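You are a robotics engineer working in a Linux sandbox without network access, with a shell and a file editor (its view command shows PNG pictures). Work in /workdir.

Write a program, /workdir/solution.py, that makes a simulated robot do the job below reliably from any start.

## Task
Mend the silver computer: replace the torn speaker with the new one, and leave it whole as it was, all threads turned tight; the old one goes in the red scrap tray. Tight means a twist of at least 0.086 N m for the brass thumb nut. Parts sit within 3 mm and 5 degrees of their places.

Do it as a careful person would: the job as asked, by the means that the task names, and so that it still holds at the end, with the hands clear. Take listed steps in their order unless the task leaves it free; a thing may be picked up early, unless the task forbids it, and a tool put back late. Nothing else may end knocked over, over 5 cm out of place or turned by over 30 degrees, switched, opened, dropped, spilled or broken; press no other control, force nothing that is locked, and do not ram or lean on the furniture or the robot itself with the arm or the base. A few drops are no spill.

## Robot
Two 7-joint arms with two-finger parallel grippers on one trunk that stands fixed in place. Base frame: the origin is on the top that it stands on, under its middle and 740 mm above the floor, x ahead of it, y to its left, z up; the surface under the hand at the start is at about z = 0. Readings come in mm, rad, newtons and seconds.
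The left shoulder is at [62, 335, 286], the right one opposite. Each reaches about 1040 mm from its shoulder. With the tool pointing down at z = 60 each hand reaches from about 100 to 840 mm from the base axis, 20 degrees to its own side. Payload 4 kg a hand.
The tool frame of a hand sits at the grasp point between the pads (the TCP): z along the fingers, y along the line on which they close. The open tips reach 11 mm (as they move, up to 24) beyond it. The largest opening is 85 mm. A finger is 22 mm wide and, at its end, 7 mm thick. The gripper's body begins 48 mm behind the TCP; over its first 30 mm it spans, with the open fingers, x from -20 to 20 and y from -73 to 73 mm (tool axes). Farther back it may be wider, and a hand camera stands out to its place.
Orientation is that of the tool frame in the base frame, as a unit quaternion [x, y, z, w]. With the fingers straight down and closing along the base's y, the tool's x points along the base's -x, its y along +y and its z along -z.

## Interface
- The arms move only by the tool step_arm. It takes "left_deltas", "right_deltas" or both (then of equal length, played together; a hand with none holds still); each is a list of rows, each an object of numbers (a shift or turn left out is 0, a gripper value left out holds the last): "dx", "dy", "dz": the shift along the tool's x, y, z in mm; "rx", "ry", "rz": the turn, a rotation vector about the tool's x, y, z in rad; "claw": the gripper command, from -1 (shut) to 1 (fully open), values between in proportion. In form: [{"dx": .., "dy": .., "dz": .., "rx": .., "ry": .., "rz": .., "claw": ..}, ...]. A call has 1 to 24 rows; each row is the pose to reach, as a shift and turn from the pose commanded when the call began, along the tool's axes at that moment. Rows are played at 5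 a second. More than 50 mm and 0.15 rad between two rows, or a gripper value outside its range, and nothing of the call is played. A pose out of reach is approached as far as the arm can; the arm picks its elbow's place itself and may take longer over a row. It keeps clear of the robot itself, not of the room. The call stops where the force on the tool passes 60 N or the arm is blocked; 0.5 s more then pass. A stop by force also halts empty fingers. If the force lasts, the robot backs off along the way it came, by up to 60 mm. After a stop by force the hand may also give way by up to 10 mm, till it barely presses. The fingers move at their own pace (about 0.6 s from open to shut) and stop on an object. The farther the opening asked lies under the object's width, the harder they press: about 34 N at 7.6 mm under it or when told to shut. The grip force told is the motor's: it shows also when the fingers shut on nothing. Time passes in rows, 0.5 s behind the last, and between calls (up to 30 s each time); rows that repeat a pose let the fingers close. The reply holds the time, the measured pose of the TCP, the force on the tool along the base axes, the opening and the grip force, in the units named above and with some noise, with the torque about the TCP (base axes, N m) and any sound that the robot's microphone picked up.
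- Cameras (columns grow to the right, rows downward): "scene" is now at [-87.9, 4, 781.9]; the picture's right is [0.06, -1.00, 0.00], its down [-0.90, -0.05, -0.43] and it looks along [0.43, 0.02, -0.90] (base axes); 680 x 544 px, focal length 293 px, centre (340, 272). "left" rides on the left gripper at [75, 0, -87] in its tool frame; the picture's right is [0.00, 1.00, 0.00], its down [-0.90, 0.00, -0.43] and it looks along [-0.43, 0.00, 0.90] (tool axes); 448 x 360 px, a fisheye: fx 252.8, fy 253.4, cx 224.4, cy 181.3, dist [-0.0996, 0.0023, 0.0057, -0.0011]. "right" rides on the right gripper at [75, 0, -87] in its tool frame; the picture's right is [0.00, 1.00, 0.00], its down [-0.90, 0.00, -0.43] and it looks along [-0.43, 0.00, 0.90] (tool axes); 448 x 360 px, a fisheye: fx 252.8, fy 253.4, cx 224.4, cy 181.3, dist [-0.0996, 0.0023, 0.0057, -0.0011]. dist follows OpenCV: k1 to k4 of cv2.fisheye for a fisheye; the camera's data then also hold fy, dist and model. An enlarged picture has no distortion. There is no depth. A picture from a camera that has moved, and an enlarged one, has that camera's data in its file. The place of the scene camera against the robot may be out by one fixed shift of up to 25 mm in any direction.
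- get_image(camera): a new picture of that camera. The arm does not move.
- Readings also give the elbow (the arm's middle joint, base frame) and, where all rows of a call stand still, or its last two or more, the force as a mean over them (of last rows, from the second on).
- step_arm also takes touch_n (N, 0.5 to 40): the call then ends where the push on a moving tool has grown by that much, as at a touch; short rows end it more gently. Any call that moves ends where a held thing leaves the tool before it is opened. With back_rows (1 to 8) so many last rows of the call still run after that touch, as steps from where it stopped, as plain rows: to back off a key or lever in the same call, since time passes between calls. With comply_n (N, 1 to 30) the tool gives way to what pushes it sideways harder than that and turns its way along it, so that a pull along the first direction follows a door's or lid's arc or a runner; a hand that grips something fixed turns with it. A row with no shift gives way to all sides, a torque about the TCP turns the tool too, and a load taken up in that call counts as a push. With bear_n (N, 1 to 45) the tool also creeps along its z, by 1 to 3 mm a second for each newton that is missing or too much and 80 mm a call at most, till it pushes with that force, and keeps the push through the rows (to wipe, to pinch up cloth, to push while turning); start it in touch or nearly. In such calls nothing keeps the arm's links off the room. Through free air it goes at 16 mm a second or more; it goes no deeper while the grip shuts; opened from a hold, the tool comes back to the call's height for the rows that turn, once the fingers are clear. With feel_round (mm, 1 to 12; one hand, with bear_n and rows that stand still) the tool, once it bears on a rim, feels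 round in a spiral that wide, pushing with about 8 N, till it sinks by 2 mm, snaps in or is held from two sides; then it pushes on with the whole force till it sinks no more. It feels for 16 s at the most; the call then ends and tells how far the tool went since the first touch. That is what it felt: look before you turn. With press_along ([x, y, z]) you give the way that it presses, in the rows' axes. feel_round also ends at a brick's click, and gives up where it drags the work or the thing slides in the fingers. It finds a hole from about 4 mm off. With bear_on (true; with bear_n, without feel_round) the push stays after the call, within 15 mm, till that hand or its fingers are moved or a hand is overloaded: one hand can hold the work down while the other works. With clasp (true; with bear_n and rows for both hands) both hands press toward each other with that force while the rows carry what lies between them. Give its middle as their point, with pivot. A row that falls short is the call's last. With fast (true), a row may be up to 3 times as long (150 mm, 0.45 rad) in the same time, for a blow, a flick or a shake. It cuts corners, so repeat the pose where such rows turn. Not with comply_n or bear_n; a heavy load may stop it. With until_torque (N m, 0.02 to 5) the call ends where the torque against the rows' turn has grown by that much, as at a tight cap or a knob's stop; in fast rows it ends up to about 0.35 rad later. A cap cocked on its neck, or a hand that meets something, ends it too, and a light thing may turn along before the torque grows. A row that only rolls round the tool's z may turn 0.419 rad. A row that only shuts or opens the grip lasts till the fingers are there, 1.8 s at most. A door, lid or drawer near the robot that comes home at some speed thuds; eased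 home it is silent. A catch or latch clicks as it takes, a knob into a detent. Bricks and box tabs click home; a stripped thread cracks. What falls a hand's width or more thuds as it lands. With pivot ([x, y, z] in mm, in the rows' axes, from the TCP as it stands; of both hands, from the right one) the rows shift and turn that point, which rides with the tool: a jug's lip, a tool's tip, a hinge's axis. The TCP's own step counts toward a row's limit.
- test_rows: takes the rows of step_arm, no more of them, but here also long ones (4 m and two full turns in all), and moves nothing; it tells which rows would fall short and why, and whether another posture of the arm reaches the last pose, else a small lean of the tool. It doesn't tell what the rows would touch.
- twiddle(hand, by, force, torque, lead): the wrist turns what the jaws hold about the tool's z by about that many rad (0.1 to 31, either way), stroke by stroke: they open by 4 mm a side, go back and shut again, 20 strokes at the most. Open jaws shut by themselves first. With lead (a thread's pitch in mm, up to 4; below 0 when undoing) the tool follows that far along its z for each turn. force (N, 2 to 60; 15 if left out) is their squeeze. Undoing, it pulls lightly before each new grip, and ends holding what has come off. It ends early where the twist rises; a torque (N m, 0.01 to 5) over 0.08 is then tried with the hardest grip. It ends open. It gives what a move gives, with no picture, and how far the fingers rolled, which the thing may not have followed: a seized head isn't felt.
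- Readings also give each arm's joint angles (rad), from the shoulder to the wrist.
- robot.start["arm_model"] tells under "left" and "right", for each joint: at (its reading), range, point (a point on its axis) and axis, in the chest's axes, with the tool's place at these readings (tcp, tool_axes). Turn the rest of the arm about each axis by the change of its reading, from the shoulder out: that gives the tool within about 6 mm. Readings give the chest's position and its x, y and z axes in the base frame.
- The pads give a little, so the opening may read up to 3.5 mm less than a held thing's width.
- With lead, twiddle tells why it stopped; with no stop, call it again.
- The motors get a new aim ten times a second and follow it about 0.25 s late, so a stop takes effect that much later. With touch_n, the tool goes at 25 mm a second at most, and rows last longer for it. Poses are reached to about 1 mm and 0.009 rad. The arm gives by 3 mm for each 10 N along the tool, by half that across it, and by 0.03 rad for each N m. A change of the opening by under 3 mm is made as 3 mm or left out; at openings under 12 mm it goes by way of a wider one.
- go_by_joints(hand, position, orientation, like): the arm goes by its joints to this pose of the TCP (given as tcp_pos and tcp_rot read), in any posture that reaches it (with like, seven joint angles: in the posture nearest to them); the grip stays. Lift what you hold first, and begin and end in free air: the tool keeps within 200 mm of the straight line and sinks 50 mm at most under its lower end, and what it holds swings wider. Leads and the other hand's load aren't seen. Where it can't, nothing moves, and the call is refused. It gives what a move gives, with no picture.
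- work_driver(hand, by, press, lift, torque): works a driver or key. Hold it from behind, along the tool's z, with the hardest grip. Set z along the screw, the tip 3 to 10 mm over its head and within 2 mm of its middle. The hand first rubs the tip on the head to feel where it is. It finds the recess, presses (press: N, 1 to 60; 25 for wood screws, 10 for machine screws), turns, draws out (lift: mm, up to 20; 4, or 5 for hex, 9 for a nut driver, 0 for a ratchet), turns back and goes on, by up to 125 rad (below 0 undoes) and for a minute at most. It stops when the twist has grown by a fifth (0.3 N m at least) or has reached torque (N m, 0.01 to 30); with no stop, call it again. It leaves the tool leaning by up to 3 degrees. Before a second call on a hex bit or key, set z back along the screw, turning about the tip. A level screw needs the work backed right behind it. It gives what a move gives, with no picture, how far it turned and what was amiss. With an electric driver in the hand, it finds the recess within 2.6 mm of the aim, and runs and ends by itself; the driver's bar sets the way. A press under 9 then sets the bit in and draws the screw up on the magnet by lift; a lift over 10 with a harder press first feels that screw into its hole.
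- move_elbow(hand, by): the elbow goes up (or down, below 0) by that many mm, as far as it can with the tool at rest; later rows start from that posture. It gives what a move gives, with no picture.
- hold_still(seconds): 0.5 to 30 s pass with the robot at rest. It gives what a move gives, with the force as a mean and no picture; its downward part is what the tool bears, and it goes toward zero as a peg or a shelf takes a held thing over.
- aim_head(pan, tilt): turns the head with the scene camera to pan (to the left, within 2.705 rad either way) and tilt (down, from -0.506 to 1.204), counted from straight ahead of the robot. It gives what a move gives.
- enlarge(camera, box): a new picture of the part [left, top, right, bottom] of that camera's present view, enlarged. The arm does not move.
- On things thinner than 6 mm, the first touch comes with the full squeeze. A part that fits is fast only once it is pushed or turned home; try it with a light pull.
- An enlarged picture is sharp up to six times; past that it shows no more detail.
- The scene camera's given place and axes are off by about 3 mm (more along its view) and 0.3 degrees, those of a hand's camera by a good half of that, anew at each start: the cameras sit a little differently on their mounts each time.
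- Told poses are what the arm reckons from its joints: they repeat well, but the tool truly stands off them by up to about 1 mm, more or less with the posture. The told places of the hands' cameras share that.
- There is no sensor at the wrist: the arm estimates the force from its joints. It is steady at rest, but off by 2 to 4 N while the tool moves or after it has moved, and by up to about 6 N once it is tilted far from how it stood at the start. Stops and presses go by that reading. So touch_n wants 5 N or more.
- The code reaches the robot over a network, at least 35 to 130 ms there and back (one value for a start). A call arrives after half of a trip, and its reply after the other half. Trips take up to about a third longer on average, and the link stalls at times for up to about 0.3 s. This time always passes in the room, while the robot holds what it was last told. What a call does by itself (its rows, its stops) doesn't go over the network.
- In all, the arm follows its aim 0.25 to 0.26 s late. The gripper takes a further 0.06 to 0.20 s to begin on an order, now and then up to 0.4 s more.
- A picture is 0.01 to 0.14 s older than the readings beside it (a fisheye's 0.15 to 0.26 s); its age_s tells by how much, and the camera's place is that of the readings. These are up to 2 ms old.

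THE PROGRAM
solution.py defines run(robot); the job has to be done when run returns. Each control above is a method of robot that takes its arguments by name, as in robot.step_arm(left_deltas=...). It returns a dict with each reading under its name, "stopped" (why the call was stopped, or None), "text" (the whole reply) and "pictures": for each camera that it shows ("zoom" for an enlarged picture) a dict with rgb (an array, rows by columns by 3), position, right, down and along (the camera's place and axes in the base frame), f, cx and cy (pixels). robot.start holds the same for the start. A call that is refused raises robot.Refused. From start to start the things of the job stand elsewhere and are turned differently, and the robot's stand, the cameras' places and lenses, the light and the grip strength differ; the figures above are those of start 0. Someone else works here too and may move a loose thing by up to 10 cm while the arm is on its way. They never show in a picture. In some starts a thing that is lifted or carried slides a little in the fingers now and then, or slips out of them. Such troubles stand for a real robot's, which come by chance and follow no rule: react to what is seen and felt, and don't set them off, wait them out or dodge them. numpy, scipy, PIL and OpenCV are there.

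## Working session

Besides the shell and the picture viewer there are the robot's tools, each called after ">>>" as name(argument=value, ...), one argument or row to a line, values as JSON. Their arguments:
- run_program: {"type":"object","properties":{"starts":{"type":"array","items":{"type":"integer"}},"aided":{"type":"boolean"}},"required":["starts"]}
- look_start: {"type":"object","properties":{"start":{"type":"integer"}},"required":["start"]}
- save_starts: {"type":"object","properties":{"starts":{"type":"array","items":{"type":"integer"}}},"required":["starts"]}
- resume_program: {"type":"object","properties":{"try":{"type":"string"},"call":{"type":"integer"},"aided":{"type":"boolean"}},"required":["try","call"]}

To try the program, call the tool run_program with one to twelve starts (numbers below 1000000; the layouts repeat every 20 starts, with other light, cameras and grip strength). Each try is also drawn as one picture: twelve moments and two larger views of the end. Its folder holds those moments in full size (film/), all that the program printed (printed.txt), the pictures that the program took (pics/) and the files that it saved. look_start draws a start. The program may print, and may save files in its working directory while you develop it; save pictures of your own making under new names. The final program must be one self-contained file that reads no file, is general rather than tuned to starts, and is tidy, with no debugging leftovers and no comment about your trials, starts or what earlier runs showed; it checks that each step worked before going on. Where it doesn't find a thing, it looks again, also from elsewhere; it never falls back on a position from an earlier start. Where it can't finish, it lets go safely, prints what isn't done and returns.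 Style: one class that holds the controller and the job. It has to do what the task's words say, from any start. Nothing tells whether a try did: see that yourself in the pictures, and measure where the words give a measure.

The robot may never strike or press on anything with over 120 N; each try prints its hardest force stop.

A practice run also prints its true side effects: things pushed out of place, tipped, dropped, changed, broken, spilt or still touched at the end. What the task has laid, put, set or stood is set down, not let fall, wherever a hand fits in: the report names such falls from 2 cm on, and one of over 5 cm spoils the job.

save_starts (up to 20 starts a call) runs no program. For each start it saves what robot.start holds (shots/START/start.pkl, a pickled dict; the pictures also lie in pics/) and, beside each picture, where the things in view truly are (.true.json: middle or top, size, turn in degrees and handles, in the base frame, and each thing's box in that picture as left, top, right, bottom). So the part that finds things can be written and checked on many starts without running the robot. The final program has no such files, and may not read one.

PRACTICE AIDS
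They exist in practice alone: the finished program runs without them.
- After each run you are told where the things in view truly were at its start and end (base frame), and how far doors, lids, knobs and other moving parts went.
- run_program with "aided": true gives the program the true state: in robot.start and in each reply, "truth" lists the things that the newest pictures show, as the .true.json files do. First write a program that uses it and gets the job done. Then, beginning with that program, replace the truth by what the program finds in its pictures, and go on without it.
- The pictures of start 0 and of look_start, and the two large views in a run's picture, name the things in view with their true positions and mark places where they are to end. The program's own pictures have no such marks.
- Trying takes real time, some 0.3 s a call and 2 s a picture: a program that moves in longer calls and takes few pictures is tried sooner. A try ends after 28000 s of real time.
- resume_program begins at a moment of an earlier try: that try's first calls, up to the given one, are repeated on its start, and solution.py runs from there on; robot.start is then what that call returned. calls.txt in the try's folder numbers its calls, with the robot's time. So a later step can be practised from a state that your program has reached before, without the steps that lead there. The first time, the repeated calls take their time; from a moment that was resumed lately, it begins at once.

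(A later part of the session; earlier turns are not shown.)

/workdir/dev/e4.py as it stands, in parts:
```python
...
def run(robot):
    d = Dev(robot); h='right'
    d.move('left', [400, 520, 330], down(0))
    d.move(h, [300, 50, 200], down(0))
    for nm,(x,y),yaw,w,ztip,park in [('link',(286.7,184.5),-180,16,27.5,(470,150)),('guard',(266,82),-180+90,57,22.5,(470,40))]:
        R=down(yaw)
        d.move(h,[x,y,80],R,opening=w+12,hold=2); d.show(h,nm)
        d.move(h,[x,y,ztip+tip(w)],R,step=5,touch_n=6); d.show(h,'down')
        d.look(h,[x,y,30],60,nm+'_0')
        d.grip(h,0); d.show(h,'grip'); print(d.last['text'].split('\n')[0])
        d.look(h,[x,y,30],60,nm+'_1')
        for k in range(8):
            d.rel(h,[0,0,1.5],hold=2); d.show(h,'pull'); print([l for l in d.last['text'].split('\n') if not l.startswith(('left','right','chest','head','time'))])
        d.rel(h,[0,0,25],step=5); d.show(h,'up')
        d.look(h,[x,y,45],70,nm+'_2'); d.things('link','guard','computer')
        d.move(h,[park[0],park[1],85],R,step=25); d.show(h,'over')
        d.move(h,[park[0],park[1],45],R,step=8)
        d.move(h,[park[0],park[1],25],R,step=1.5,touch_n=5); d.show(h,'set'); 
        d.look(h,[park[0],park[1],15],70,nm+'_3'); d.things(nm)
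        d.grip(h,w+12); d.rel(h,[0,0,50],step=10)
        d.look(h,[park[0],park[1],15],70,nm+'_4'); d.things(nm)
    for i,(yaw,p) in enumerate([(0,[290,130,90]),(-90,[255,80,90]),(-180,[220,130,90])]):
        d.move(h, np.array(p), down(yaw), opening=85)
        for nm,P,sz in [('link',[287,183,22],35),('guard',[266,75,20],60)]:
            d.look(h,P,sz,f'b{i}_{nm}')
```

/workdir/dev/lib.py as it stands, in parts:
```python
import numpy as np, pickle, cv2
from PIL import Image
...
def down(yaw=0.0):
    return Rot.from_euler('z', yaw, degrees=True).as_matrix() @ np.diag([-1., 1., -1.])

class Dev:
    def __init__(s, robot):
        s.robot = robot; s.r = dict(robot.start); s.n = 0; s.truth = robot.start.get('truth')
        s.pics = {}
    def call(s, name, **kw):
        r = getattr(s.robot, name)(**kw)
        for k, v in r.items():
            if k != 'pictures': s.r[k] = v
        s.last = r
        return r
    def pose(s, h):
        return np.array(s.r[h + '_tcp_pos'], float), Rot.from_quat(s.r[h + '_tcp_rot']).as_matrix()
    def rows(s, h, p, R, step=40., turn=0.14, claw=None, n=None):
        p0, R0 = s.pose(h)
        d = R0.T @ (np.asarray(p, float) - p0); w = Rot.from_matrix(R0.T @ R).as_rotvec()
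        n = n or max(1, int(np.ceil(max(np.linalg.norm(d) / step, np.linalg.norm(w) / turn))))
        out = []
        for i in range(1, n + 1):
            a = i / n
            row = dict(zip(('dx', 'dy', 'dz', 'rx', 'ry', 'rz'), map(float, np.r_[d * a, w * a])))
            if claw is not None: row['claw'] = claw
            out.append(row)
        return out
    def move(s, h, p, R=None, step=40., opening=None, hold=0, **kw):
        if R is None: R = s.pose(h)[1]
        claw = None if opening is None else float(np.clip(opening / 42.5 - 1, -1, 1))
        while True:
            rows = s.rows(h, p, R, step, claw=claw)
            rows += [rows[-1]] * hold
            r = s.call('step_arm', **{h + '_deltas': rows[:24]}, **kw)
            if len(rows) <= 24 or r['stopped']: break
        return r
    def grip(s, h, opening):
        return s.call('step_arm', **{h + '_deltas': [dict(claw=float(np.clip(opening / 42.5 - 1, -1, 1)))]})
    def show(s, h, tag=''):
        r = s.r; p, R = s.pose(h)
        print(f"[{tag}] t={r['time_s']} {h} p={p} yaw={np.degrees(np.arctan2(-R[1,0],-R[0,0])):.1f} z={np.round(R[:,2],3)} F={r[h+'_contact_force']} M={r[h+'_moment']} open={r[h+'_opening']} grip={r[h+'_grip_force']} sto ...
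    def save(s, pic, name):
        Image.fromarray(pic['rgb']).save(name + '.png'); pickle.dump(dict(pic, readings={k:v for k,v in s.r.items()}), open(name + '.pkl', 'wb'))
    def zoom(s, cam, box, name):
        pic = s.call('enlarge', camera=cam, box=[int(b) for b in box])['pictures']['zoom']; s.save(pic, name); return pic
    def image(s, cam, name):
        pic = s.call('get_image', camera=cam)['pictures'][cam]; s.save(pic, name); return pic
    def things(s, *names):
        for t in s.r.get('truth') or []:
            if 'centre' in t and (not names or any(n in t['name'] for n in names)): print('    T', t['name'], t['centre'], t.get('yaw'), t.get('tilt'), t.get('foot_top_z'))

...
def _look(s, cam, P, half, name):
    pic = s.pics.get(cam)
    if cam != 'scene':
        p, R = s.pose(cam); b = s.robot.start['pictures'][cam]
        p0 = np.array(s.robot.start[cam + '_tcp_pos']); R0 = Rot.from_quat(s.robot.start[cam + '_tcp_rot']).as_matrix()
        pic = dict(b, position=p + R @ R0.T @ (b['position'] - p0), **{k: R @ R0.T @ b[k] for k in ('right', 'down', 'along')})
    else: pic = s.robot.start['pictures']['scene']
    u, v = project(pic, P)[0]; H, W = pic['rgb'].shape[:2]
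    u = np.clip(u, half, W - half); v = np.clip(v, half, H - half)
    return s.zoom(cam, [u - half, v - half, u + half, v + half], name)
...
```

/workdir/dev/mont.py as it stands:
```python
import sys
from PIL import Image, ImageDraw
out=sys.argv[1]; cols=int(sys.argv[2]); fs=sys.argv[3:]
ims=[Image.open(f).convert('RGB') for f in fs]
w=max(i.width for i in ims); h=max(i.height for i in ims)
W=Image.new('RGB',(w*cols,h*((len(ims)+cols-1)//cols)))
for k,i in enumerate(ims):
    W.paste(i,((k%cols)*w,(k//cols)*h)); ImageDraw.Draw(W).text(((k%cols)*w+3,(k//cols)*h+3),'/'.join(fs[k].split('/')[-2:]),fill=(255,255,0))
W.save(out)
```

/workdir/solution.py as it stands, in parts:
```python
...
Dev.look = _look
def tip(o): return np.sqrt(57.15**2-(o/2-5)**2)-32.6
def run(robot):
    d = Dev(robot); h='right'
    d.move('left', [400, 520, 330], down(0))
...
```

```bash
cd /workdir; python3 - <<'EOF'
s=open('dev/lib.py').read()
a=s.index("    def call(s, name"); b=s.index("    def grip(s, h")
s=s[:a]+'''    def call(s, name, **kw):
        s.n += 1
        if s.n > 500 or time.time() - s.t0 > 900: raise SystemError('budget used up')
        r = getattr(s.robot, name)(**kw)
        for k, v in r.items():
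            if k != 'pictures': s.r[k] = v
        s.last = r
        return r
    def pose(s, h):
        return np.array(s.r[h + '_tcp_pos'], float), Rot.from_quat(s.r[h + '_tcp_rot']).as_matrix()
    def yaw(s, R):
        return (np.degrees(np.arctan2(-R[1, 0], -R[0, 0])) + 300) % 360 - 300
    def move(s, h, p, R=None, step=40., opening=None, hold=0, **kw):
        if R is None: R = s.pose(h)[1]
        p = np.asarray(p, float)
        for _ in range(4):
            p0, R0 = s.pose(h)
            dy = s.yaw(R) - s.yaw(R0)
            lean = Rot.from_matrix((Rot.from_euler('z', dy, degrees=True).as_matrix() @ R0).T @ R).as_rotvec()
            n = max(1, int(np.ceil(max(np.linalg.norm(p - p0) / step, (abs(np.radians(dy)) + np.linalg.norm(lean)) / 0.14))))
            rows = []
            for i in range(1, min(n, 22) + 1):
                a = i / n
                Ri = Rot.from_euler('z', a * dy, degrees=True).as_matrix() @ R0 @ Rot.from_rotvec(a * lean).as_matrix()
                row = dict(zip(('dx', 'dy', 'dz', 'rx', 'ry', 'rz'), map(float, np.r_[R0.T @ (p - p0) * a, Rot.from_matrix(R0.T @ Ri).as_rotvec()])))
                if opening is not None: row['claw'] = float(np.clip(opening / 42.5 - 1, -1, 1))
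                rows.append(row)
            if n <= 22: rows = (rows + [rows[-1]] * hold)[:24]
            r = s.call('step_arm', **{h + '_deltas': rows}, **kw)
            if n <= 22 or r['stopped']: break
        if not r['stopped'] and not kw and np.linalg.norm(s.pose(h)[0] - p) > 12:
            s.show(h, 'SHORT'); print(r['text']); raise SystemError('fell short')
        return r
    def extra(s):
        e = [l for l in s.last['text'].split('\\n') if not l.startswith(('left_', 'right_', 'left joints', 'right joints', 'chest', 'head', 'time'))]
        if e: print('      >>', ' | '.join(e))
'''+s[b:]
s=s.replace("import numpy as np, pickle, cv2","import numpy as np, pickle, cv2, time").replace("s.n = 0;","s.n = 0; s.t0 = time.time();")
s=s.replace(""" stop={s.last.get('stopped')}")""",""""); s.extra()""")
open('dev/lib.py','w').write(s)
s=open('dev/e4.py').read()
s=s.replace("""; print([l for l in d.last['text'].split('\\n') if not l.startswith(('left','right','chest','head','time'))])""","").replace("; print(d.last['text'].split('\\n')[0])","")
open('dev/e4.py','w').write(s)
EOF
grep -n "while" dev/lib.py dev/e4.py; cat dev/lib.py dev/e4.py > solution.py; python3 -c "import solution"; rm -rf runs/003_start0/pics runs/005_start0/pics; df -h /workdir
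```

```text
Filesystem      Size  Used Avail Use% Mounted on
/dev/vda        252G  1.6G   80G   2% /
```

>>> run_program(
  starts=[0],
  aided=true,
)

```text
start 0: the program ran to its end; ended at 73 s after 56 calls; force stops 0; side effects: none; picture: runs/007_start0/film.png
truly, at the start (base frame, mm): new speaker middle [220.0, -143.0, 14.0], turned -144.0 degrees; speaker bracket middle [251.0, 130.0, 30.0], turned -90.0 degrees; brass thumb nut middle [203.0, 130.0, 33.0], turned -90.0 degrees; brass thumb nut middle [299.0, 130.0, 33.0], turned -90.0 degrees; green speaker guard middle [266.0, 61.0, 23.0], turned -90.0 degrees; white speaker link middle [287.0, 183.0, 30.0], turned -90.0 degrees; torn speaker middle [253.0, 115.0, 20.0], turned -90.0 degrees; red scrap tray top [436.0, -141.0, 12.0], turned -90.0 degrees; speaker leaflet middle [630.0, 207.0, 133.0], turned -89.0 degrees; red scrap tray middle [436.0, -141.0, 18.0], turned -90.0 degrees; silver computer middle [309.0, 189.0, 22.0], turned -90.0 degrees; repair work board middle [351.0, 159.0, 4.0], turned -90.0 degrees
truly, at the end (base frame, mm): new speaker middle [220.0, -143.0, 14.0], turned -144.0 degrees; speaker bracket middle [251.0, 130.0, 30.0], turned -90.0 degrees; brass thumb nut middle [203.0, 130.0, 33.0], turned -90.0 degrees; brass thumb nut middle [299.0, 130.0, 33.0], turned -90.0 degrees; green speaker guard middle [471.0, 19.0, 14.0], turned -91.0 degrees; white speaker link middle [469.0, 150.0, 12.0], turned -90.0 degrees; torn speaker middle [252.0, 115.0, 20.0], turned -90.0 degrees; red scrap tray top [436.0, -141.0, 12.0], turned -90.0 degrees; silver computer middle [309.0, 189.0, 22.0], turned -90.0 degrees; repair work board middle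 [351.0, 159.0, 4.0], turned -90.0 degrees; red scrap tray middle [436.0, -141.0, 18.0], turned -90.0 degrees; purple cloth middle [375.0, 710.0, 14.0], its own corners [[257.0, 761.0, 12.0], [280.0, 652.0, 1.0], [426.0, 612.0, 1.0], [464.0, 821.0, 1.0]], 34% lying open; speaker leaflet middle [630.0, 207.0, 133.0], turned -89.0 degrees
, 12.0] -90.0 0 [8.0, 16.0]
[guard] t=37.9 right p=[266.1  81.3  78.4] yaw=-90.0 z=[ 0.003  0.003 -1.   ] F=[0.3, 0.8, 0.5] M=[0.03, 0.02, -0.11] open=69.2 grip=0.0
[down] t=40.0 right p=[265.5  81.9  41.5] yaw=-90.2 z=[ 0.003 -0.006 -1.   ] F=[-1.0, -0.6, 0.8] M=[0.03, -0.1, 0.18] open=69.2 grip=0.0
[grip] t=41.9 right p=[266.2  82.4  42.8] yaw=-90.0 z=[ 0.001 -0.004 -1.   ] F=[0.5, -0.6, 2.9] M=[-0.1, -0.19, 0.03] open=56.8 grip=33.3
[pull] t=43.2 right p=[266.2  82.4  42.8] yaw=-90.0 z=[ 0.001 -0.004 -1.   ] F=[1.1, 0.5, -1.3] M=[-0.05, -0.2, 0.03] open=56.8 grip=33.8
[pull] t=44.3 right p=[265.9  82.3  45.2] yaw=-89.9 z=[ 0.001 -0.004 -1.   ] F=[0.5, -0.7, -0.7] M=[0.05, -0.08, -0.04] open=56.8 grip=34.2
      >> heard: pop
[pull] t=45.5 right p=[265.8  82.5  46.4] yaw=-90.0 z=[ 0.001 -0.004 -1.   ] F=[-0.2, -0.3, -0.3] M=[-0.09, -0.08, -0.07] open=56.8 grip=33.8
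[pull] t=46.6 right p=[265.6  82.2  48.5] yaw=-90.0 z=[ 0.001 -0.004 -1.   ] F=[-0.5, -0.2, 0.2] M=[-0.15, -0.19, -0.12] open=56.8 grip=33.5
[pull] t=47.8 right p=[265.8  82.   49.3] yaw=-90.0 z=[ 0.001 -0.004 -1.   ] F=[-0.8, -0.2, -0.3] M=[-0.1, -0.22, -0.12] open=56.8 grip=33.6
[pull] t=48.9 right p=[265.7  82.   51.4] yaw=-90.0 z=[ 0.001 -0.004 -1.   ] F=[-1.3, 0.3, -0.8] M=[-0.15, -0.27, -0.11] open=56.8 grip=34.2
[pull] t=50.1 right p=[265.7  82.1  52.2] yaw=-90.0 z=[ 0.001 -0.004 -1.   ] F=[-0.6, 0.7, -0.3] M=[-0.21, -0.16, -0.17] open=56.8 grip=33.9
[pull] t=51.2 right p=[265.8  82.3  54.3] yaw=-90.0 z=[ 0.001 -0.004 -1.   ] F=[-1.2, 0.0, -0.4] M=[-0.05, -0.28, -0.1] open=56.8 grip=33.2
[up] t=52.8 right p=[265.8  82.2  79.2] yaw=-90.0 z=[ 0.001 -0.004 -1.   ] F=[-1.7, 0.0, -1.7] M=[-0.12, -0.46, -0.24] open=56.8 grip=33.9
    T green speaker guard [266.0, 61.0, 60.0] -90.0 0 [53.0, 66.0]
    T white speaker link [469.0, 150.0, 12.0] -90.0 0 [8.0, 16.0]
    T silver computer [309.0, 189.0, 22.0] -90.0 0 [8.0, 35.0]
[over] t=55.3 right p=[469.7  39.8  83.7] yaw=-89.8 z=[-0.     0.006 -1.   ] F=[-1.8, 0.0, -0.2] M=[-0.14, -0.38, 0.1] open=56.8 grip=33.6
[set] t=59.8 right p=[471.   40.   34.3] yaw=-90.4 z=[ 0.001  0.004 -1.   ] F=[-0.9, 0.8, 2.2] M=[-0.22, -0.32, 0.03] open=56.8 grip=33.6
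      >> stopped in row 12 (right hand): the force on the tool changed by as much as was asked; the commanded pose now lies on the row's line, as far along as the tool got
    T green speaker guard [471.0, 19.0, 14.0] -90.0 0 [8.0, 21.0]
    T green speaker guard [471.0, 19.0, 14.0] -91.0 0 [8.0, 20.0]
```

```bash
cd /workdir; R=$(ls -d runs/* | tail -1); cat $R/printed.txt | cut -c1-200 | head -40;  python3 dev/mont.py pics/m3.png 5 $R/link_?.png $R/guard_?.png;  python3 dev/mont.py pics/m2.png 3 $R/b?_link.png $R/b?_guard.png
```

```text
[link] t=11.2 right p=[286.2 184.   80.5] yaw=-179.5 z=[-0.004 -0.    -1.   ] F=[-1.5, -0.8, 1.0] M=[0.11, -0.28, 0.06] open=28.4 grip=0.0
[down] t=13.0 right p=[287.  184.9  52. ] yaw=-179.9 z=[ 0.008  0.    -1.   ] F=[-1.1, 0.4, 0.7] M=[-0.15, -0.3, 0.16] open=28.4 grip=0.0
[grip] t=14.3 right p=[287.1 183.7  53.4] yaw=-180.0 z=[ 0.008  0.    -1.   ] F=[-0.3, -2.6, 2.4] M=[-0.04, -0.02, 0.02] open=16.0 grip=34.1
[pull] t=15.7 right p=[287.1 183.7  53.4] yaw=-180.0 z=[ 0.008  0.    -1.   ] F=[-0.2, -2.2, 0.4] M=[-0.04, -0.03, 0.01] open=16.0 grip=33.9
[pull] t=16.8 right p=[287.1 183.7  53.4] yaw=-180.0 z=[ 0.008  0.    -1.   ] F=[0.1, -2.1, -1.8] M=[-0.05, -0.03, 0.03] open=16.0 grip=33.6
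[pull] t=17.9 right p=[287.5 184.1  56.1] yaw=-180.0 z=[ 0.008  0.    -1.   ] F=[0.5, -0.5, -1.0] M=[0.0, 0.02, 0.12] open=16.0 grip=33.3
      >> heard: pop
[pull] t=19.1 right p=[287.2 185.5  57.7] yaw=-179.9 z=[ 0.008  0.    -1.   ] F=[-0.3, -0.8, -0.8] M=[0.09, -0.17, 0.04] open=16.0 grip=33.4
[pull] t=20.2 right p=[287.5 185.5  59.6] yaw=-179.9 z=[ 0.008  0.    -1.   ] F=[-0.4, -1.1, -0.5] M=[0.11, -0.19, -0.03] open=16.0 grip=33.6
[pull] t=21.4 right p=[287.1 184.9  60.9] yaw=-179.9 z=[ 0.008  0.    -1.   ] F=[-0.5, -1.5, -0.8] M=[0.19, -0.17, -0.02] open=16.0 grip=33.9
[pull] t=22.5 right p=[287.2 185.2  62.7] yaw=-179.9 z=[ 0.008  0.    -1.   ] F=[-0.2, -1.4, -1.5] M=[0.24, -0.09, -0.05] open=16.0 grip=34.2
[pull] t=23.7 right p=[287.4 185.2  63.5] yaw=-179.9 z=[ 0.008  0.    -1.   ] F=[-0.3, -1.4, -1.3] M=[0.23, -0.15, 0.0] open=16.0 grip=34.1
[up] t=25.2 right p=[286.8 185.   89.2] yaw=-179.9 z=[ 0.008  0.    -1.   ] F=[-0.2, 0.5, -0.2] M=[-0.02, 0.0, -0.14] open=16.0 grip=33.8
    T green speaker guard [266.0, 61.0, 23.0] -90.0 0 [17.0, 29.0]
    T white speaker link [286.0, 185.0, 66.0] -90.0 0 [62.0, 70.0]
    T silver computer [309.0, 189.0, 22.0] -90.0 0 [8.0, 35.0]
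[over] t=27.7 right p=[469.8 148.5  83.8] yaw=179.5 z=[-0.002  0.    -1.   ] F=[-1.5, 0.5, -0.6] M=[-0.25, -0.23, 0.08] open=16.0 grip=33.3
[set] t=31.7 right p=[470.3 150.6  35.7] yaw=-179.9 z=[-0.004 -0.    -1.   ] F=[-0.8, -0.8, 3.0] M=[-0.04, -0.08, 0.13] open=16.0 grip=34.2
      >> stopped in row 9 (right hand): the force on the tool changed by as much as was asked; the commanded pose now lies on the row's line, as far along as the tool got
    T white speaker link [469.0, 150.0, 12.0] -90.0 1 [8.0, 16.0]
    T white speaker link [469.0, 150.0, 12.0] -90.0 0 [8.0, 16.0]
[guard] t=37.9 right p=[266.1  81.3  78.4] yaw=-90.0 z=[ 0.003  0.003 -1.   ] F=[0.3, 0.8, 0.5] M=[0.03, 0.02, -0.11] open=69.2 grip=0.0
[down] t=40.0 right p=[265.5  81.9  41.5] yaw=-90.2 z=[ 0.003 -0.006 -1.   ] F=[-1.0, -0.6, 0.8] M=[0.03, -0.1, 0.18] open=69.2 grip=0.0
[grip] t=41.9 right p=[266.2  82.4  42.8] yaw=-90.0 z=[ 0.001 -0.004 -1.   ] F=[0.5, -0.6, 2.9] M=[-0.1, -0.19, 0.03] open=56.8 grip=33.3
[pull] t=43.2 right p=[266.2  82.4  42.8] yaw=-90.0 z=[ 0.001 -0.004 -1.   ] F=[1.1, 0.5, -1.3] M=[-0.05, -0.2, 0.03] open=56.8 grip=33.8
[pull] t=44.3 right p=[265.9  82.3  45.2] yaw=-89.9 z=[ 0.001 -0.004 -1.   ] F=[0.5, -0.7, -0.7] M=[0.05, -0.08, -0.04] open=56.8 grip=34.2
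      >> heard: pop
[pull] t=45.5 right p=[265.8  82.5  46.4] yaw=-90.0 z=[ 0.001 -0.004 -1.   ] F=[-0.2, -0.3, -0.3] M=[-0.09, -0.08, -0.07] open=56.8 grip=33.8
[pull] t=46.6 right p=[265.6  82.2  48.5] yaw=-90.0 z=[ 0.001 -0.004 -1.   ] F=[-0.5, -0.2, 0.2] M=[-0.15, -0.19, -0.12] open=56.8 grip=33.5
[pull] t=47.8 right p=[265.8  82.   49.3] yaw=-90.0 z=[ 0.001 -0.004 -1.   ] F=[-0.8, -0.2, -0.3] M=[-0.1, -0.22, -0.12] open=56.8 grip=33.6
[pull] t=48.9 right p=[265.7  82.   51.4] yaw=-90.0 z=[ 0.001 -0.004 -1.   ] F=[-1.3, 0.3, -0.8] M=[-0.15, -0.27, -0.11] open=56.8 grip=34.2
[pull] t=50.1 right p=[265.7  82.1  52.2] yaw=-90.0 z=[ 0.001 -0.004 -1.   ] F=[-0.6, 0.7, -0.3] M=[-0.21, -0.16, -0.17] open=56.8 grip=33.9
[pull] t=51.2 right p=[265.8  82.3  54.3] yaw=-90.0 z=[ 0.001 -0.004 -1.   ] F=[-1.2, 0.0, -0.4] M=[-0.05, -0.28, -0.1] open=56.8 grip=33.2
[up] t=52.8 right p=[265.8  82.2  79.2] yaw=-90.0 z=[ 0.001 -0.004 -1.   ] F=[-1.7, 0.0, -1.7] M=[-0.12, -0.46, -0.24] open=56.8 grip=33.9
    T green speaker guard [266.0, 61.0, 60.0] -90.0 0 [53.0, 66.0]
    T white speaker link [469.0, 150.0, 12.0] -90.0 0 [8.0, 16.0]
    T silver computer [309.0, 189.0, 22.0] -90.0 0 [8.0, 35.0]
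[over] t=55.3 right p=[469.7  39.8  83.7] yaw=-89.8 z=[-0.     0.006 -1.   ] F=[-1.8, 0.0, -0.2] M=[-0.14, -0.38, 0.1] open=56.8 grip=33.6
[set] t=59.8 right p=[471.   40.   34.3] yaw=-90.4 z=[ 0.001  0.004 -1.   ] F=[-0.9, 0.8, 2.2] M=[-0.22, -0.32, 0.03] open=56.8 grip=33.6
      >> stopped in row 12 (right hand): the force on the tool changed by as much as was asked; the commanded pose now lies on the row's line, as far along as the tool got
```

View /workdir/pics/m3.png

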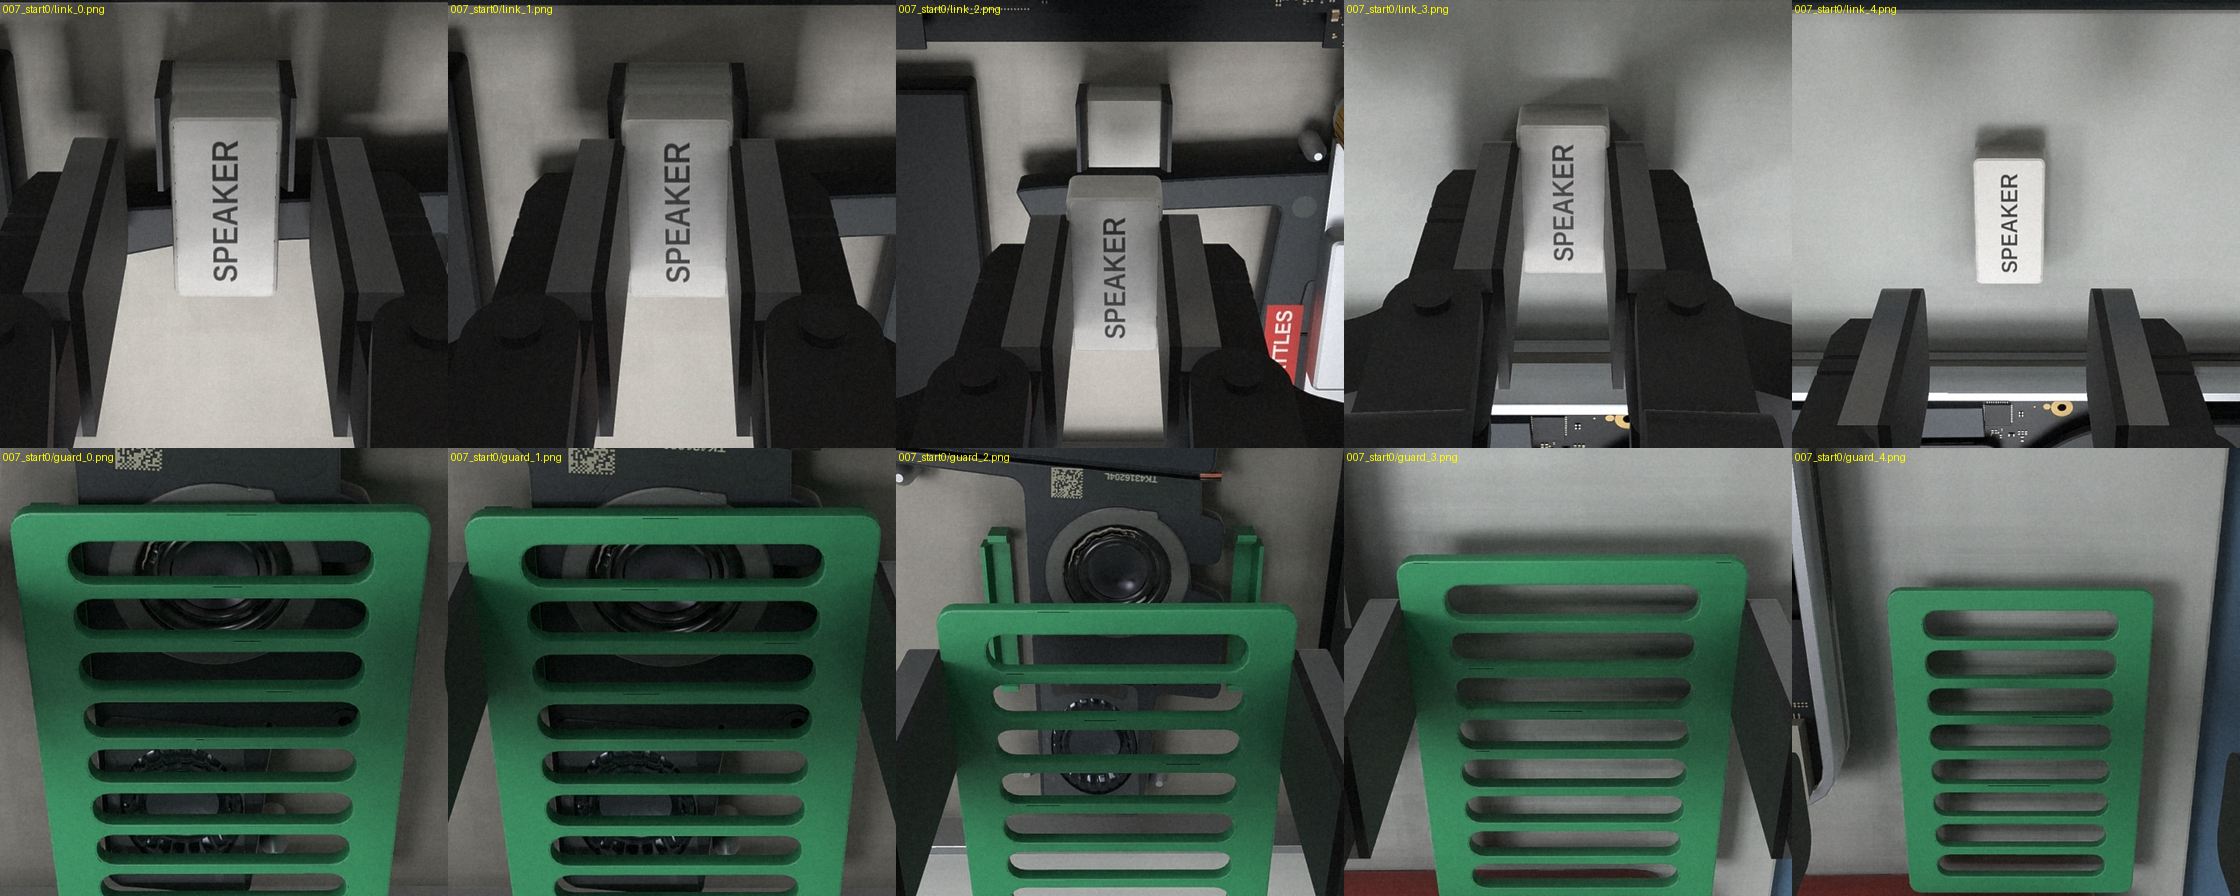

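View /workdir/pics/m2.png

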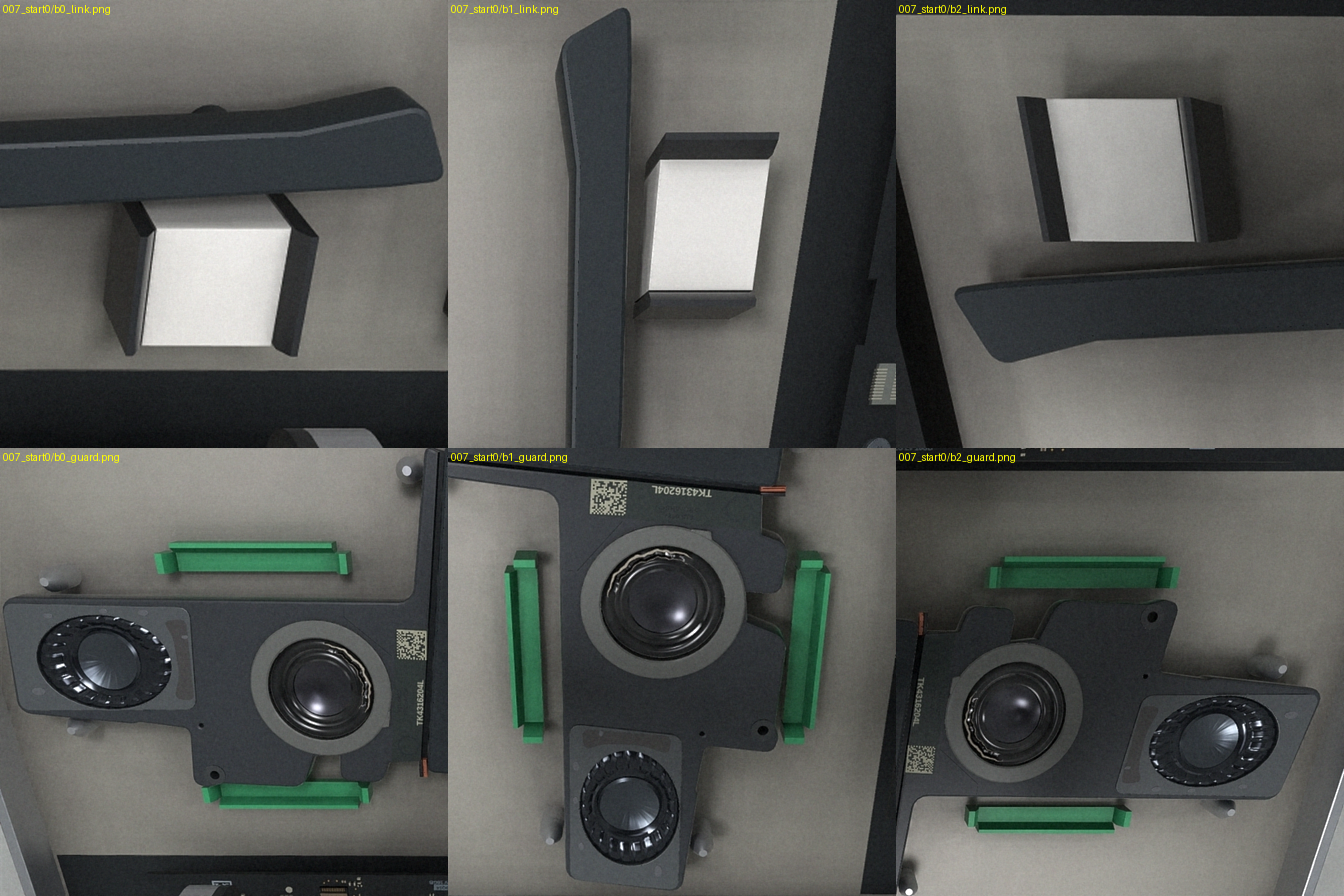

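```bash
cd /workdir; python3 - <<'EOF'
s=open('dev/lib.py').read()
s=s.replace("""b = s.robot.start['pictures'][cam]
        p0 = np.array(s.robot.start[cam + '_tcp_pos']); R0 = Rot.from_quat(s.robot.start[cam + '_tcp_rot']).as_matrix()
        pic = dict(b, position=p + R @ R0.T @ (b['position'] - p0), **{k: R @ R0.T @ b[k] for k in ('right', 'down', 'along')})""",
"""pic = dict(model='fisheye', f=252.8, fy=253.4, cx=224.4, cy=181.3, dist=[-0.0996, 0.0023, 0.0057, -0.0011], rgb=np.zeros((360, 448, 3)), position=p + R @ [75, 0, -87], right=R @ [0, 1, 0], down=R @ [-.9024, 0, -.431], along=R @ [-.431, 0, .9024])""")
s=s.replace("s.pics = {}","s.pics = {}\n        if 'right_tcp_pos' not in s.r: s.call('hold_still', seconds=0.5)")
s+="\ndef tip(o): return np.sqrt(57.15**2-(o/2-5)**2)-32.6\n"
open('dev/lib.py','w').write(s)
EOF
cat > dev/e5.py <<'EOF'
def run(robot):
    d = Dev(robot); h='right'
    for nm,(x,y),park in [('nutA',(202.5,131.4),(470,100)),('nutB',(298.5,131.4),(470,190))]:
        R=down(-90)
        d.move(h,[x,y,75],R,opening=25,hold=2); d.show(h,nm)
        d.move(h,[x,y,29.5+24.3],R,step=5,touch_n=6); d.show(h,'down')
        d.look(h,[x,y,33],45,nm+'_0')
        for k in range(4):
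            t=time.time()
            d.call('twiddle',hand=h,by=-20,lead=-0.7,force=25); d.show(h,'tw'); print(time.time()-t, d.r['right_joint angles'])
            d.look(h,[x,y,33],45,nm+'_1%d'%k); d.things('nut')
            if d.r['right_grip_force']>3: break
        d.rel(h,[0,0,25],step=5); d.show(h,'up')
        d.look(h,[x,y,45],70,nm+'_2'); d.things('nut')
        d.move(h,[park[0],park[1],85],R,step=25); d.show(h,'over')
        d.move(h,[park[0],park[1],40],R,step=8)
        d.move(h,[park[0],park[1],25],R,step=1.5,touch_n=5); d.show(h,'set'); 
        d.grip(h,28); d.rel(h,[0,0,50],step=10)
        d.look(h,[park[0],park[1],15],70,nm+'_4'); d.things('nut')
    print(time.time()-d.t0)
EOF
cat dev/lib.py dev/e5.py > solution.py
```

```text
(no output)
```

>>> resume_program(
  try="007_start0",
  call=56,
  aided=true,
)

```text
start 0: the program crashed; ended at 291 s after 12 calls; force stops 0; side effects: sr nut is still touched; picture: runs/008_start0/film.png
truly, at the start (base frame, mm): new speaker middle [220.0, -143.0, 14.0], turned -144.0 degrees; speaker bracket middle [251.0, 130.0, 30.0], turned -90.0 degrees; brass thumb nut middle [203.0, 130.0, 33.0], turned -90.0 degrees; brass thumb nut middle [299.0, 130.0, 33.0], turned -90.0 degrees; green speaker guard middle [266.0, 61.0, 23.0], turned -90.0 degrees; white speaker link middle [287.0, 183.0, 30.0], turned -90.0 degrees; torn speaker middle [253.0, 115.0, 20.0], turned -90.0 degrees; red scrap tray top [436.0, -141.0, 12.0], turned -90.0 degrees; speaker leaflet middle [630.0, 207.0, 133.0], turned -89.0 degrees; red scrap tray middle [436.0, -141.0, 18.0], turned -90.0 degrees; silver computer middle [309.0, 189.0, 22.0], turned -90.0 degrees; repair work board middle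 [351.0, 159.0, 4.0], turned -90.0 degrees
truly, at the end (base frame, mm): new speaker middle [220.0, -143.0, 14.0], turned -144.0 degrees; speaker bracket middle [251.0, 130.0, 31.0], turned -90.0 degrees; brass thumb nut middle [240.0, 125.0, 66.0], turned 115.0 degrees; brass thumb nut middle [299.0, 130.0, 33.0], turned -90.0 degrees; green speaker guard middle [471.0, 19.0, 14.0], turned -91.0 degrees; white speaker link middle [469.0, 150.0, 12.0], turned -90.0 degrees; torn speaker middle [252.0, 114.0, 20.0], turned -90.0 degrees; red scrap tray top [436.0, -141.0, 12.0], turned -90.0 degrees; silver computer middle [309.0, 189.0, 22.0], turned -90.0 degrees; repair work board middle [351.0, 159.0, 4.0], turned -90.0 degrees; red scrap tray middle [436.0, -141.0, 18.0], turned -90.0 degrees; purple cloth middle [375.0, 710.0, 14.0], its own corners [[257.0, 761.0, 12.0], [280.0, 652.0, 1.0], [426.0, 612.0, 1.0], [464.0, 821.0, 1.0]], 34% lying open; speaker leaflet middle [630.0, 207.0, 133.0], turned -89.0 degrees
3 -0.    -1.   ] F=[-0.5, -0.1, -0.2] M=[-0.05, -0.16, -0.15] open=14.8 grip=33.6
      >> fingers rolled: -12.566 | strokes: 5 | stopped: it has come off its thread and is still held
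104.80960202217102 [0.677, 1.012, -1.072, 1.676, 0.988, 1.093, 2.815]
    T brass thumb nut [203.0, 131.0, 43.0] 92.0 1 [39.0, 48.0]
    T brass thumb nut [299.0, 130.0, 33.0] -90.0 0 [28.0, 37.0]
[up] t=288.8 right p=[203.4 130.5  89.4] yaw=99.3 z=[-0.005 -0.003 -1.   ] F=[-0.8, -0.3, -2.3] M=[-0.1, -0.31, -0.11] open=14.8 grip=34.3
    T brass thumb nut [203.0, 130.0, 68.0] 92.0 1 [63.0, 73.0]
    T brass thumb nut [299.0, 130.0, 33.0] -90.0 0 [28.0, 37.0]
[SHORT] t=291.2 right p=[240.5 125.5  87.6] yaw=122.4 z=[-0.001 -0.006 -1.   ] F=[-1.6, 1.0, -0.9] M=[-0.21, -0.27, 0.19] open=14.8 grip=34.0
      >> right hand out of reach, approached as far as the arm can: row 4 (row 4: joint 7 at its end (1 is at the shoulder); short by 11.0 mm and 0.14 rad)
time_s: 291.2
left_tcp_pos: [399.6, 519.7, 330.5]
left_tcp_rot: [0.0, 1.0, 0.0, 0.001]
left_contact_force: [0.9, -1.0, -1.1]
left_moment: [0.26, 0.1, -0.08]
left_opening: 85.2
left_grip_force: 0.1
left_joint angles: [0.246, 0.253, 0.983, 1.593, -0.213, 1.408, -2.384]
left_elbow: [168.9, 310.9, 692.1]
right_tcp_pos: [240.5, 125.5, 87.6]
right_tcp_rot: [0.876, -0.482, 0.001, 0.003]
right_contact_force: [-1.6, 1.0, -0.9]
right_moment: [-0.21, -0.27, 0.19]
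right_opening: 14.8
right_grip_force: 34.0
right_joint angles: [0.597, 1.604, -1.937, 1.627, 1.58, 1.943, 3.06]
right_elbow: [415.8, -104.9, 278.0]
right hand out of reach, approached as far as the arm can: row 4 (row 4: joint 7 at its end (1 is at the shoulder); short by 11.0 mm and 0.14 rad)
right joints allow a turn about the tool's z of: [6.109, 0.0]
chest position: [-0.0, -0.1, 285.7]
chest axes: [[1.0, 0.0, 0.0], [0.0, 1.0, 0.0], [0.0, 0.0, 1.0]]
head pan, tilt: [0.056, 1.124]
Traceback (most recent call last):
  File "solution.py", line 110, in run
    d.move(h,[park[0],park[1],85],R,step=25); d.show(h,'over')
    ~~~~~~^^^^^^^^^^^^^^^^^^^^^^^^^^^^^^^^^^
  File "solution.py", line 44, in move
    s.show(h, 'SHORT'); print(r['text']); raise SystemError('fell short')
                                          ^^^^^^^^^^^^^^^^^^^^^^^^^^^^^^^
SystemError: fell short
```

```bash
cd /workdir; R=$(ls -d runs/* | tail -1); cat $R/printed.txt | cut -c1-400 | head -60;  python3 dev/mont.py pics/m3.png 5 $R/nut*.png
```

```text
[nutA] t=76.4 right p=[201.8 131.7  74.3] yaw=-90.2 z=[-0.    -0.006 -1.   ] F=[-0.4, -1.1, 1.5] M=[0.18, -0.12, 0.12] open=24.8 grip=0.1
[down] t=78.0 right p=[202.7 131.2  54.1] yaw=-89.8 z=[-0.     0.003 -1.   ] F=[-0.1, 0.1, 1.4] M=[-0.12, -0.19, 0.14] open=24.8 grip=0.1
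[tw] t=153.0 right p=[202.5 131.   56.2] yaw=99.8 z=[ 0.008  0.004 -1.   ] F=[-0.7, 0.2, -0.3] M=[-0.04, -0.23, -0.01] open=22.8 grip=0.0
      >> fingers rolled: -15.882 | strokes: 6
139.09970951080322 [0.695, 1.011, -1.044, 1.691, 1.005, 1.065, 2.803]
    T brass thumb nut [203.0, 130.0, 35.0] 98.0 0 [30.0, 39.0]
    T brass thumb nut [299.0, 130.0, 33.0] -90.0 0 [28.0, 37.0]
[tw] t=220.8 right p=[203.  130.3  57.3] yaw=99.7 z=[-0.003  0.003 -1.   ] F=[-1.9, -0.3, -0.2] M=[-0.05, -0.36, 0.07] open=24.0 grip=0.1
      >> fingers rolled: -12.566 | strokes: 5
102.19743919372559 [0.681, 1.018, -1.059, 1.688, 1.004, 1.073, 2.806]
    T brass thumb nut [203.0, 130.0, 36.0] 95.0 0 [32.0, 41.0]
    T brass thumb nut [299.0, 130.0, 33.0] -90.0 0 [28.0, 37.0]
[tw] t=287.1 right p=[203.6 131.1  64.6] yaw=99.3 z=[-0.003 -0.    -1.   ] F=[-0.5, -0.1, -0.2] M=[-0.05, -0.16, -0.15] open=14.8 grip=33.6
      >> fingers rolled: -12.566 | strokes: 5 | stopped: it has come off its thread and is still held
104.80960202217102 [0.677, 1.012, -1.072, 1.676, 0.988, 1.093, 2.815]
    T brass thumb nut [203.0, 131.0, 43.0] 92.0 1 [39.0, 48.0]
    T brass thumb nut [299.0, 130.0, 33.0] -90.0 0 [28.0, 37.0]
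[up] t=288.8 right p=[203.4 130.5  89.4] yaw=99.3 z=[-0.005 -0.003 -1.   ] F=[-0.8, -0.3, -2.3] M=[-0.1, -0.31, -0.11] open=14.8 grip=34.3
    T brass thumb nut [203.0, 130.0, 68.0] 92.0 1 [63.0, 73.0]
    T brass thumb nut [299.0, 130.0, 33.0] -90.0 0 [28.0, 37.0]
[SHORT] t=291.2 right p=[240.5 125.5  87.6] yaw=122.4 z=[-0.001 -0.006 -1.   ] F=[-1.6, 1.0, -0.9] M=[-0.21, -0.27, 0.19] open=14.8 grip=34.0
      >> right hand out of reach, approached as far as the arm can: row 4 (row 4: joint 7 at its end (1 is at the shoulder); short by 11.0 mm and 0.14 rad)
time_s: 291.2
left_tcp_pos: [399.6, 519.7, 330.5]
left_tcp_rot: [0.0, 1.0, 0.0, 0.001]
left_contact_force: [0.9, -1.0, -1.1]
left_moment: [0.26, 0.1, -0.08]
left_opening: 85.2
left_grip_force: 0.1
left_joint angles: [0.246, 0.253, 0.983, 1.593, -0.213, 1.408, -2.384]
left_elbow: [168.9, 310.9, 692.1]
right_tcp_pos: [240.5, 125.5, 87.6]
right_tcp_rot: [0.876, -0.482, 0.001, 0.003]
right_contact_force: [-1.6, 1.0, -0.9]
right_moment: [-0.21, -0.27, 0.19]
right_opening: 14.8
right_grip_force: 34.0
right_joint angles: [0.597, 1.604, -1.937, 1.627, 1.58, 1.943, 3.06]
right_elbow: [415.8, -104.9, 278.0]
right hand out of reach, approached as far as the arm can: row 4 (row 4: joint 7 at its end (1 is at the shoulder); short by 11.0 mm and 0.14 rad)
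right joints allow a turn about the tool's z of: [6.109, 0.0]
chest position: [-0.0, -0.1, 285.7]
chest axes: [[1.0, 0.0, 0.0], [0.0, 1.0, 0.0], [0.0, 0.0, 1.0]]
head pan, tilt: [0.056, 1.124]
Traceback (most recent call last):
  File "solution.py", line 110, in run
    d.move(h,[park[0],park[1],85],R,step=25); d.show(h,'over')
    ~~~~~~^^^^^^^^^^^^^^^^^^^^^^^^^^^^^^^^^^
  File "solution.py", line 44, in move
    s.show(h, 'SHORT'); print(r['text']); raise SystemError('fell short')
                                          ^^^^^^^^^^^^^^^^^^^^^^^^^^^^^^^
SystemError: fell short
```

```bash
cd /workdir; cat > dev/e6.py <<'EOF'
def run(robot):
    d = Dev(robot); h='right'
    def roll(a, per=0.418, pre=None, post=None, **kw):
        n=int(np.ceil(abs(a)/per)); rows=[dict(rz=a*(i+1)/n) for i in range(n)]
        if pre is not None: rows=[dict(claw=pre/42.5-1)]+rows
        if post is not None: rows+= [dict(rz=a,claw=post/42.5-1)]
        t=time.time(); d.call('step_arm',right_deltas=rows,**kw); d.show(h,'roll %.1f'%a); print('     real %.1f'%(time.time()-t), d.r['right_joint angles'], d.r["right joints allow a turn about the tool's z of"])
    x,y=202.5,131.4
    R=down(-280)
    d.move(h,[x,y,75],R,opening=23,hold=2); d.show(h)
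    d.move(h,[x,y,29.5+24.3],R,step=5,touch_n=6); d.show(h,'down')
    T=2*np.pi; off=False
    for k in range(8):
        roll(-T,pre=0); d.things('nut')
        if k>=4:
            z=d.pose(h)[0][2]
            d.rel(h,[0,0,7],step=1.5,touch_n=5); d.show(h,'pull')
            if not d.last['stopped']: off=True; break
            d.rel(h,[0,0,z-d.pose(h)[0][2]])
        roll(T,pre=23, **(dict(fast=True) if k%2 else {}))
        d.rel(h,[0,0,0.7])
    print('off',off,k+1)
    d.look(h,[x,y,45],45,'held'); d.things('nut')
    d.rel(h,[0,0,-14],step=1,touch_n=5); d.show(h,'on'); d.things('nut')
    for k in range(8):
        roll(T,pre=0,until_torque=0.08); st=d.last['stopped']
        if k in (0,1):
            z=d.pose(h)[0][2]
            d.rel(h,[0,0,7],step=1.5,touch_n=5); d.show(h,'pull')
            d.rel(h,[0,0,z-d.pose(h)[0][2]])
        d.look(h,[x,y,35],45,'on%d'%k); d.things('nut')
        if st or k==4: break
        roll(-T,pre=23)
        d.rel(h,[0,0,-0.7])
    t=time.time()
    d.call('twiddle',hand=h,by=10,lead=0.7,force=15,torque=0.12); d.show(h,'tw'); print(time.time()-t, d.r['right_joint angles'])
    d.look(h,[x,y,35],45,'end'); d.things('nut')
    print(time.time()-d.t0)
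EOF
cat dev/lib.py dev/e6.py > solution.py
```

```text
(no output)
```

>>> resume_program(
  try="007_start0",
  call=56,
  aided=true,
)

```text
start 0: the program ran to its end; ended at 210 s after 34 calls; force stops 0; side effects: none; picture: runs/009_start0/film.png
truly, at the start (base frame, mm): new speaker middle [220.0, -143.0, 14.0], turned -144.0 degrees; speaker bracket middle [251.0, 130.0, 30.0], turned -90.0 degrees; brass thumb nut middle [203.0, 130.0, 33.0], turned -90.0 degrees; brass thumb nut middle [299.0, 130.0, 33.0], turned -90.0 degrees; green speaker guard middle [266.0, 61.0, 23.0], turned -90.0 degrees; white speaker link middle [287.0, 183.0, 30.0], turned -90.0 degrees; torn speaker middle [253.0, 115.0, 20.0], turned -90.0 degrees; red scrap tray top [436.0, -141.0, 12.0], turned -90.0 degrees; speaker leaflet middle [630.0, 207.0, 133.0], turned -89.0 degrees; red scrap tray middle [436.0, -141.0, 18.0], turned -90.0 degrees; silver computer middle [309.0, 189.0, 22.0], turned -90.0 degrees; repair work board middle [351.0, 159.0, 4.0], turned -90.0 degrees
truly, at the end (base frame, mm): new speaker middle [220.0, -143.0, 14.0], turned -144.0 degrees; speaker bracket middle [250.0, 130.0, 31.0], turned -90.0 degrees; brass thumb nut middle [202.0, 130.0, 36.0], turned -7.0 degrees; brass thumb nut middle [298.0, 130.0, 33.0], turned -90.0 degrees; green speaker guard middle [471.0, 19.0, 14.0], turned -91.0 degrees; white speaker link middle [469.0, 151.0, 12.0], turned -90.0 degrees; torn speaker middle [252.0, 115.0, 20.0], turned -90.0 degrees; red scrap tray top [436.0, -141.0, 12.0], turned -90.0 degrees; silver computer middle [308.0, 189.0, 22.0], turned -90.0 degrees; repair work board middle [351.0, 159.0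, 4.0], turned -90.0 degrees; red scrap tray middle [436.0, -141.0, 18.0], turned -90.0 degrees; purple cloth middle [375.0, 710.0, 14.0], its own corners [[257.0, 761.0, 12.0], [280.0, 652.0, 1.0], [426.0, 612.0, 1.0], [464.0, 821.0, 1.0]], 34% lying open; speaker leaflet middle [630.0, 207.0, 133.0], turned -89.0 degrees
e, as far along as the tool got
[roll 6.3] t=158.8 right p=[202.2 131.   59.4] yaw=80.0 z=[ 0.003 -0.    -1.   ] F=[-0.8, -0.3, -0.9] M=[-0.1, -0.21, -0.01] open=22.8 grip=0.1
     real 7.1 [1.819, 0.878, 0.916, 1.731, -0.831, 0.967, -2.314] [0.0, -6.283]
[roll -6.3] t=165.7 right p=[202.3 131.5  60.5] yaw=80.3 z=[-0.001  0.004 -1.   ] F=[0.1, -1.0, 3.4] M=[-0.02, -0.18, 0.02] open=14.8 grip=33.9
     real 12.4 [0.642, 1.096, -1.194, 1.684, 1.105, 1.182, 2.402] [6.283, -0.698]
    T brass thumb nut [202.0, 131.0, 37.0] -93.0 0 [33.0, 42.0]
    T brass thumb nut [298.0, 130.0, 33.0] -90.0 0 [28.0, 37.0]
[pull] t=167.2 right p=[202.1 130.7  67. ] yaw=80.0 z=[-0.001  0.004 -1.   ] F=[-0.9, -0.9, -2.1] M=[0.02, -0.24, -0.14] open=14.8 grip=33.8
off True 7
    T brass thumb nut [202.0, 130.0, 43.0] -93.0 0 [39.0, 48.0]
    T brass thumb nut [298.0, 130.0, 33.0] -90.0 0 [28.0, 37.0]
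[on] t=169.5 right p=[202.5 130.8  60.5] yaw=80.0 z=[-0.001  0.002 -1.   ] F=[-0.5, -0.7, 1.1] M=[0.12, -0.25, 0.11] open=14.8 grip=33.9
      >> stopped in row 8 (right hand): the force on the tool changed by as much as was asked; the commanded pose now lies on the row's line, as far along as the tool got
    T brass thumb nut [202.0, 130.0, 37.0] -91.0 0 [33.0, 42.0]
    T brass thumb nut [298.0, 130.0, 33.0] -90.0 0 [28.0, 37.0]
[roll 6.3] t=171.7 right p=[202.6 130.7  60.4] yaw=5.8 z=[-0.002  0.002 -1.   ] F=[0.6, -0.1, 1.6] M=[-0.16, -0.03, 0.03] open=14.8 grip=33.9
      >> stopped in row 5 (right hand): the torque grew by the amount asked; the commanded pose is now the measured one
     real 4.5 [0.941, 0.784, -0.524, 1.695, 0.51, 0.803, 1.545] [5.585, -1.92]
[pull] t=172.9 right p=[202.6 130.7  60.4] yaw=5.8 z=[-0.002  0.002 -1.   ] F=[0.3, 0.0, 0.9] M=[-0.15, -0.01, 0.03] open=14.8 grip=34.0
      >> stopped in row 3 (right hand): the force on the tool changed by as much as was asked; the commanded pose now lies on the row's line, as far along as the tool got
    T brass thumb nut [202.0, 130.0, 37.0] -164.0 0 [33.0, 42.0]
    T brass thumb nut [298.0, 130.0, 33.0] -90.0 0 [28.0, 37.0]
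[tw] t=209.5 right p=[202.1 130.9  59.6] yaw=152.7 z=[-0.004  0.001 -1.   ] F=[-0.2, -1.2, 0.7] M=[0.1, -0.21, 0.04] open=23.1 grip=0.1
      >> fingers rolled: 10.001 | strokes: 4
46.10271120071411 [1.466, 0.721, 0.309, 1.719, -0.305, 0.749, -1.48]
    T brass thumb nut [202.0, 130.0, 36.0] -7.0 0 [31.0, 40.0]
    T brass thumb nut [298.0, 130.0, 33.0] -90.0 0 [28.0, 37.0]
235.56302070617676
```

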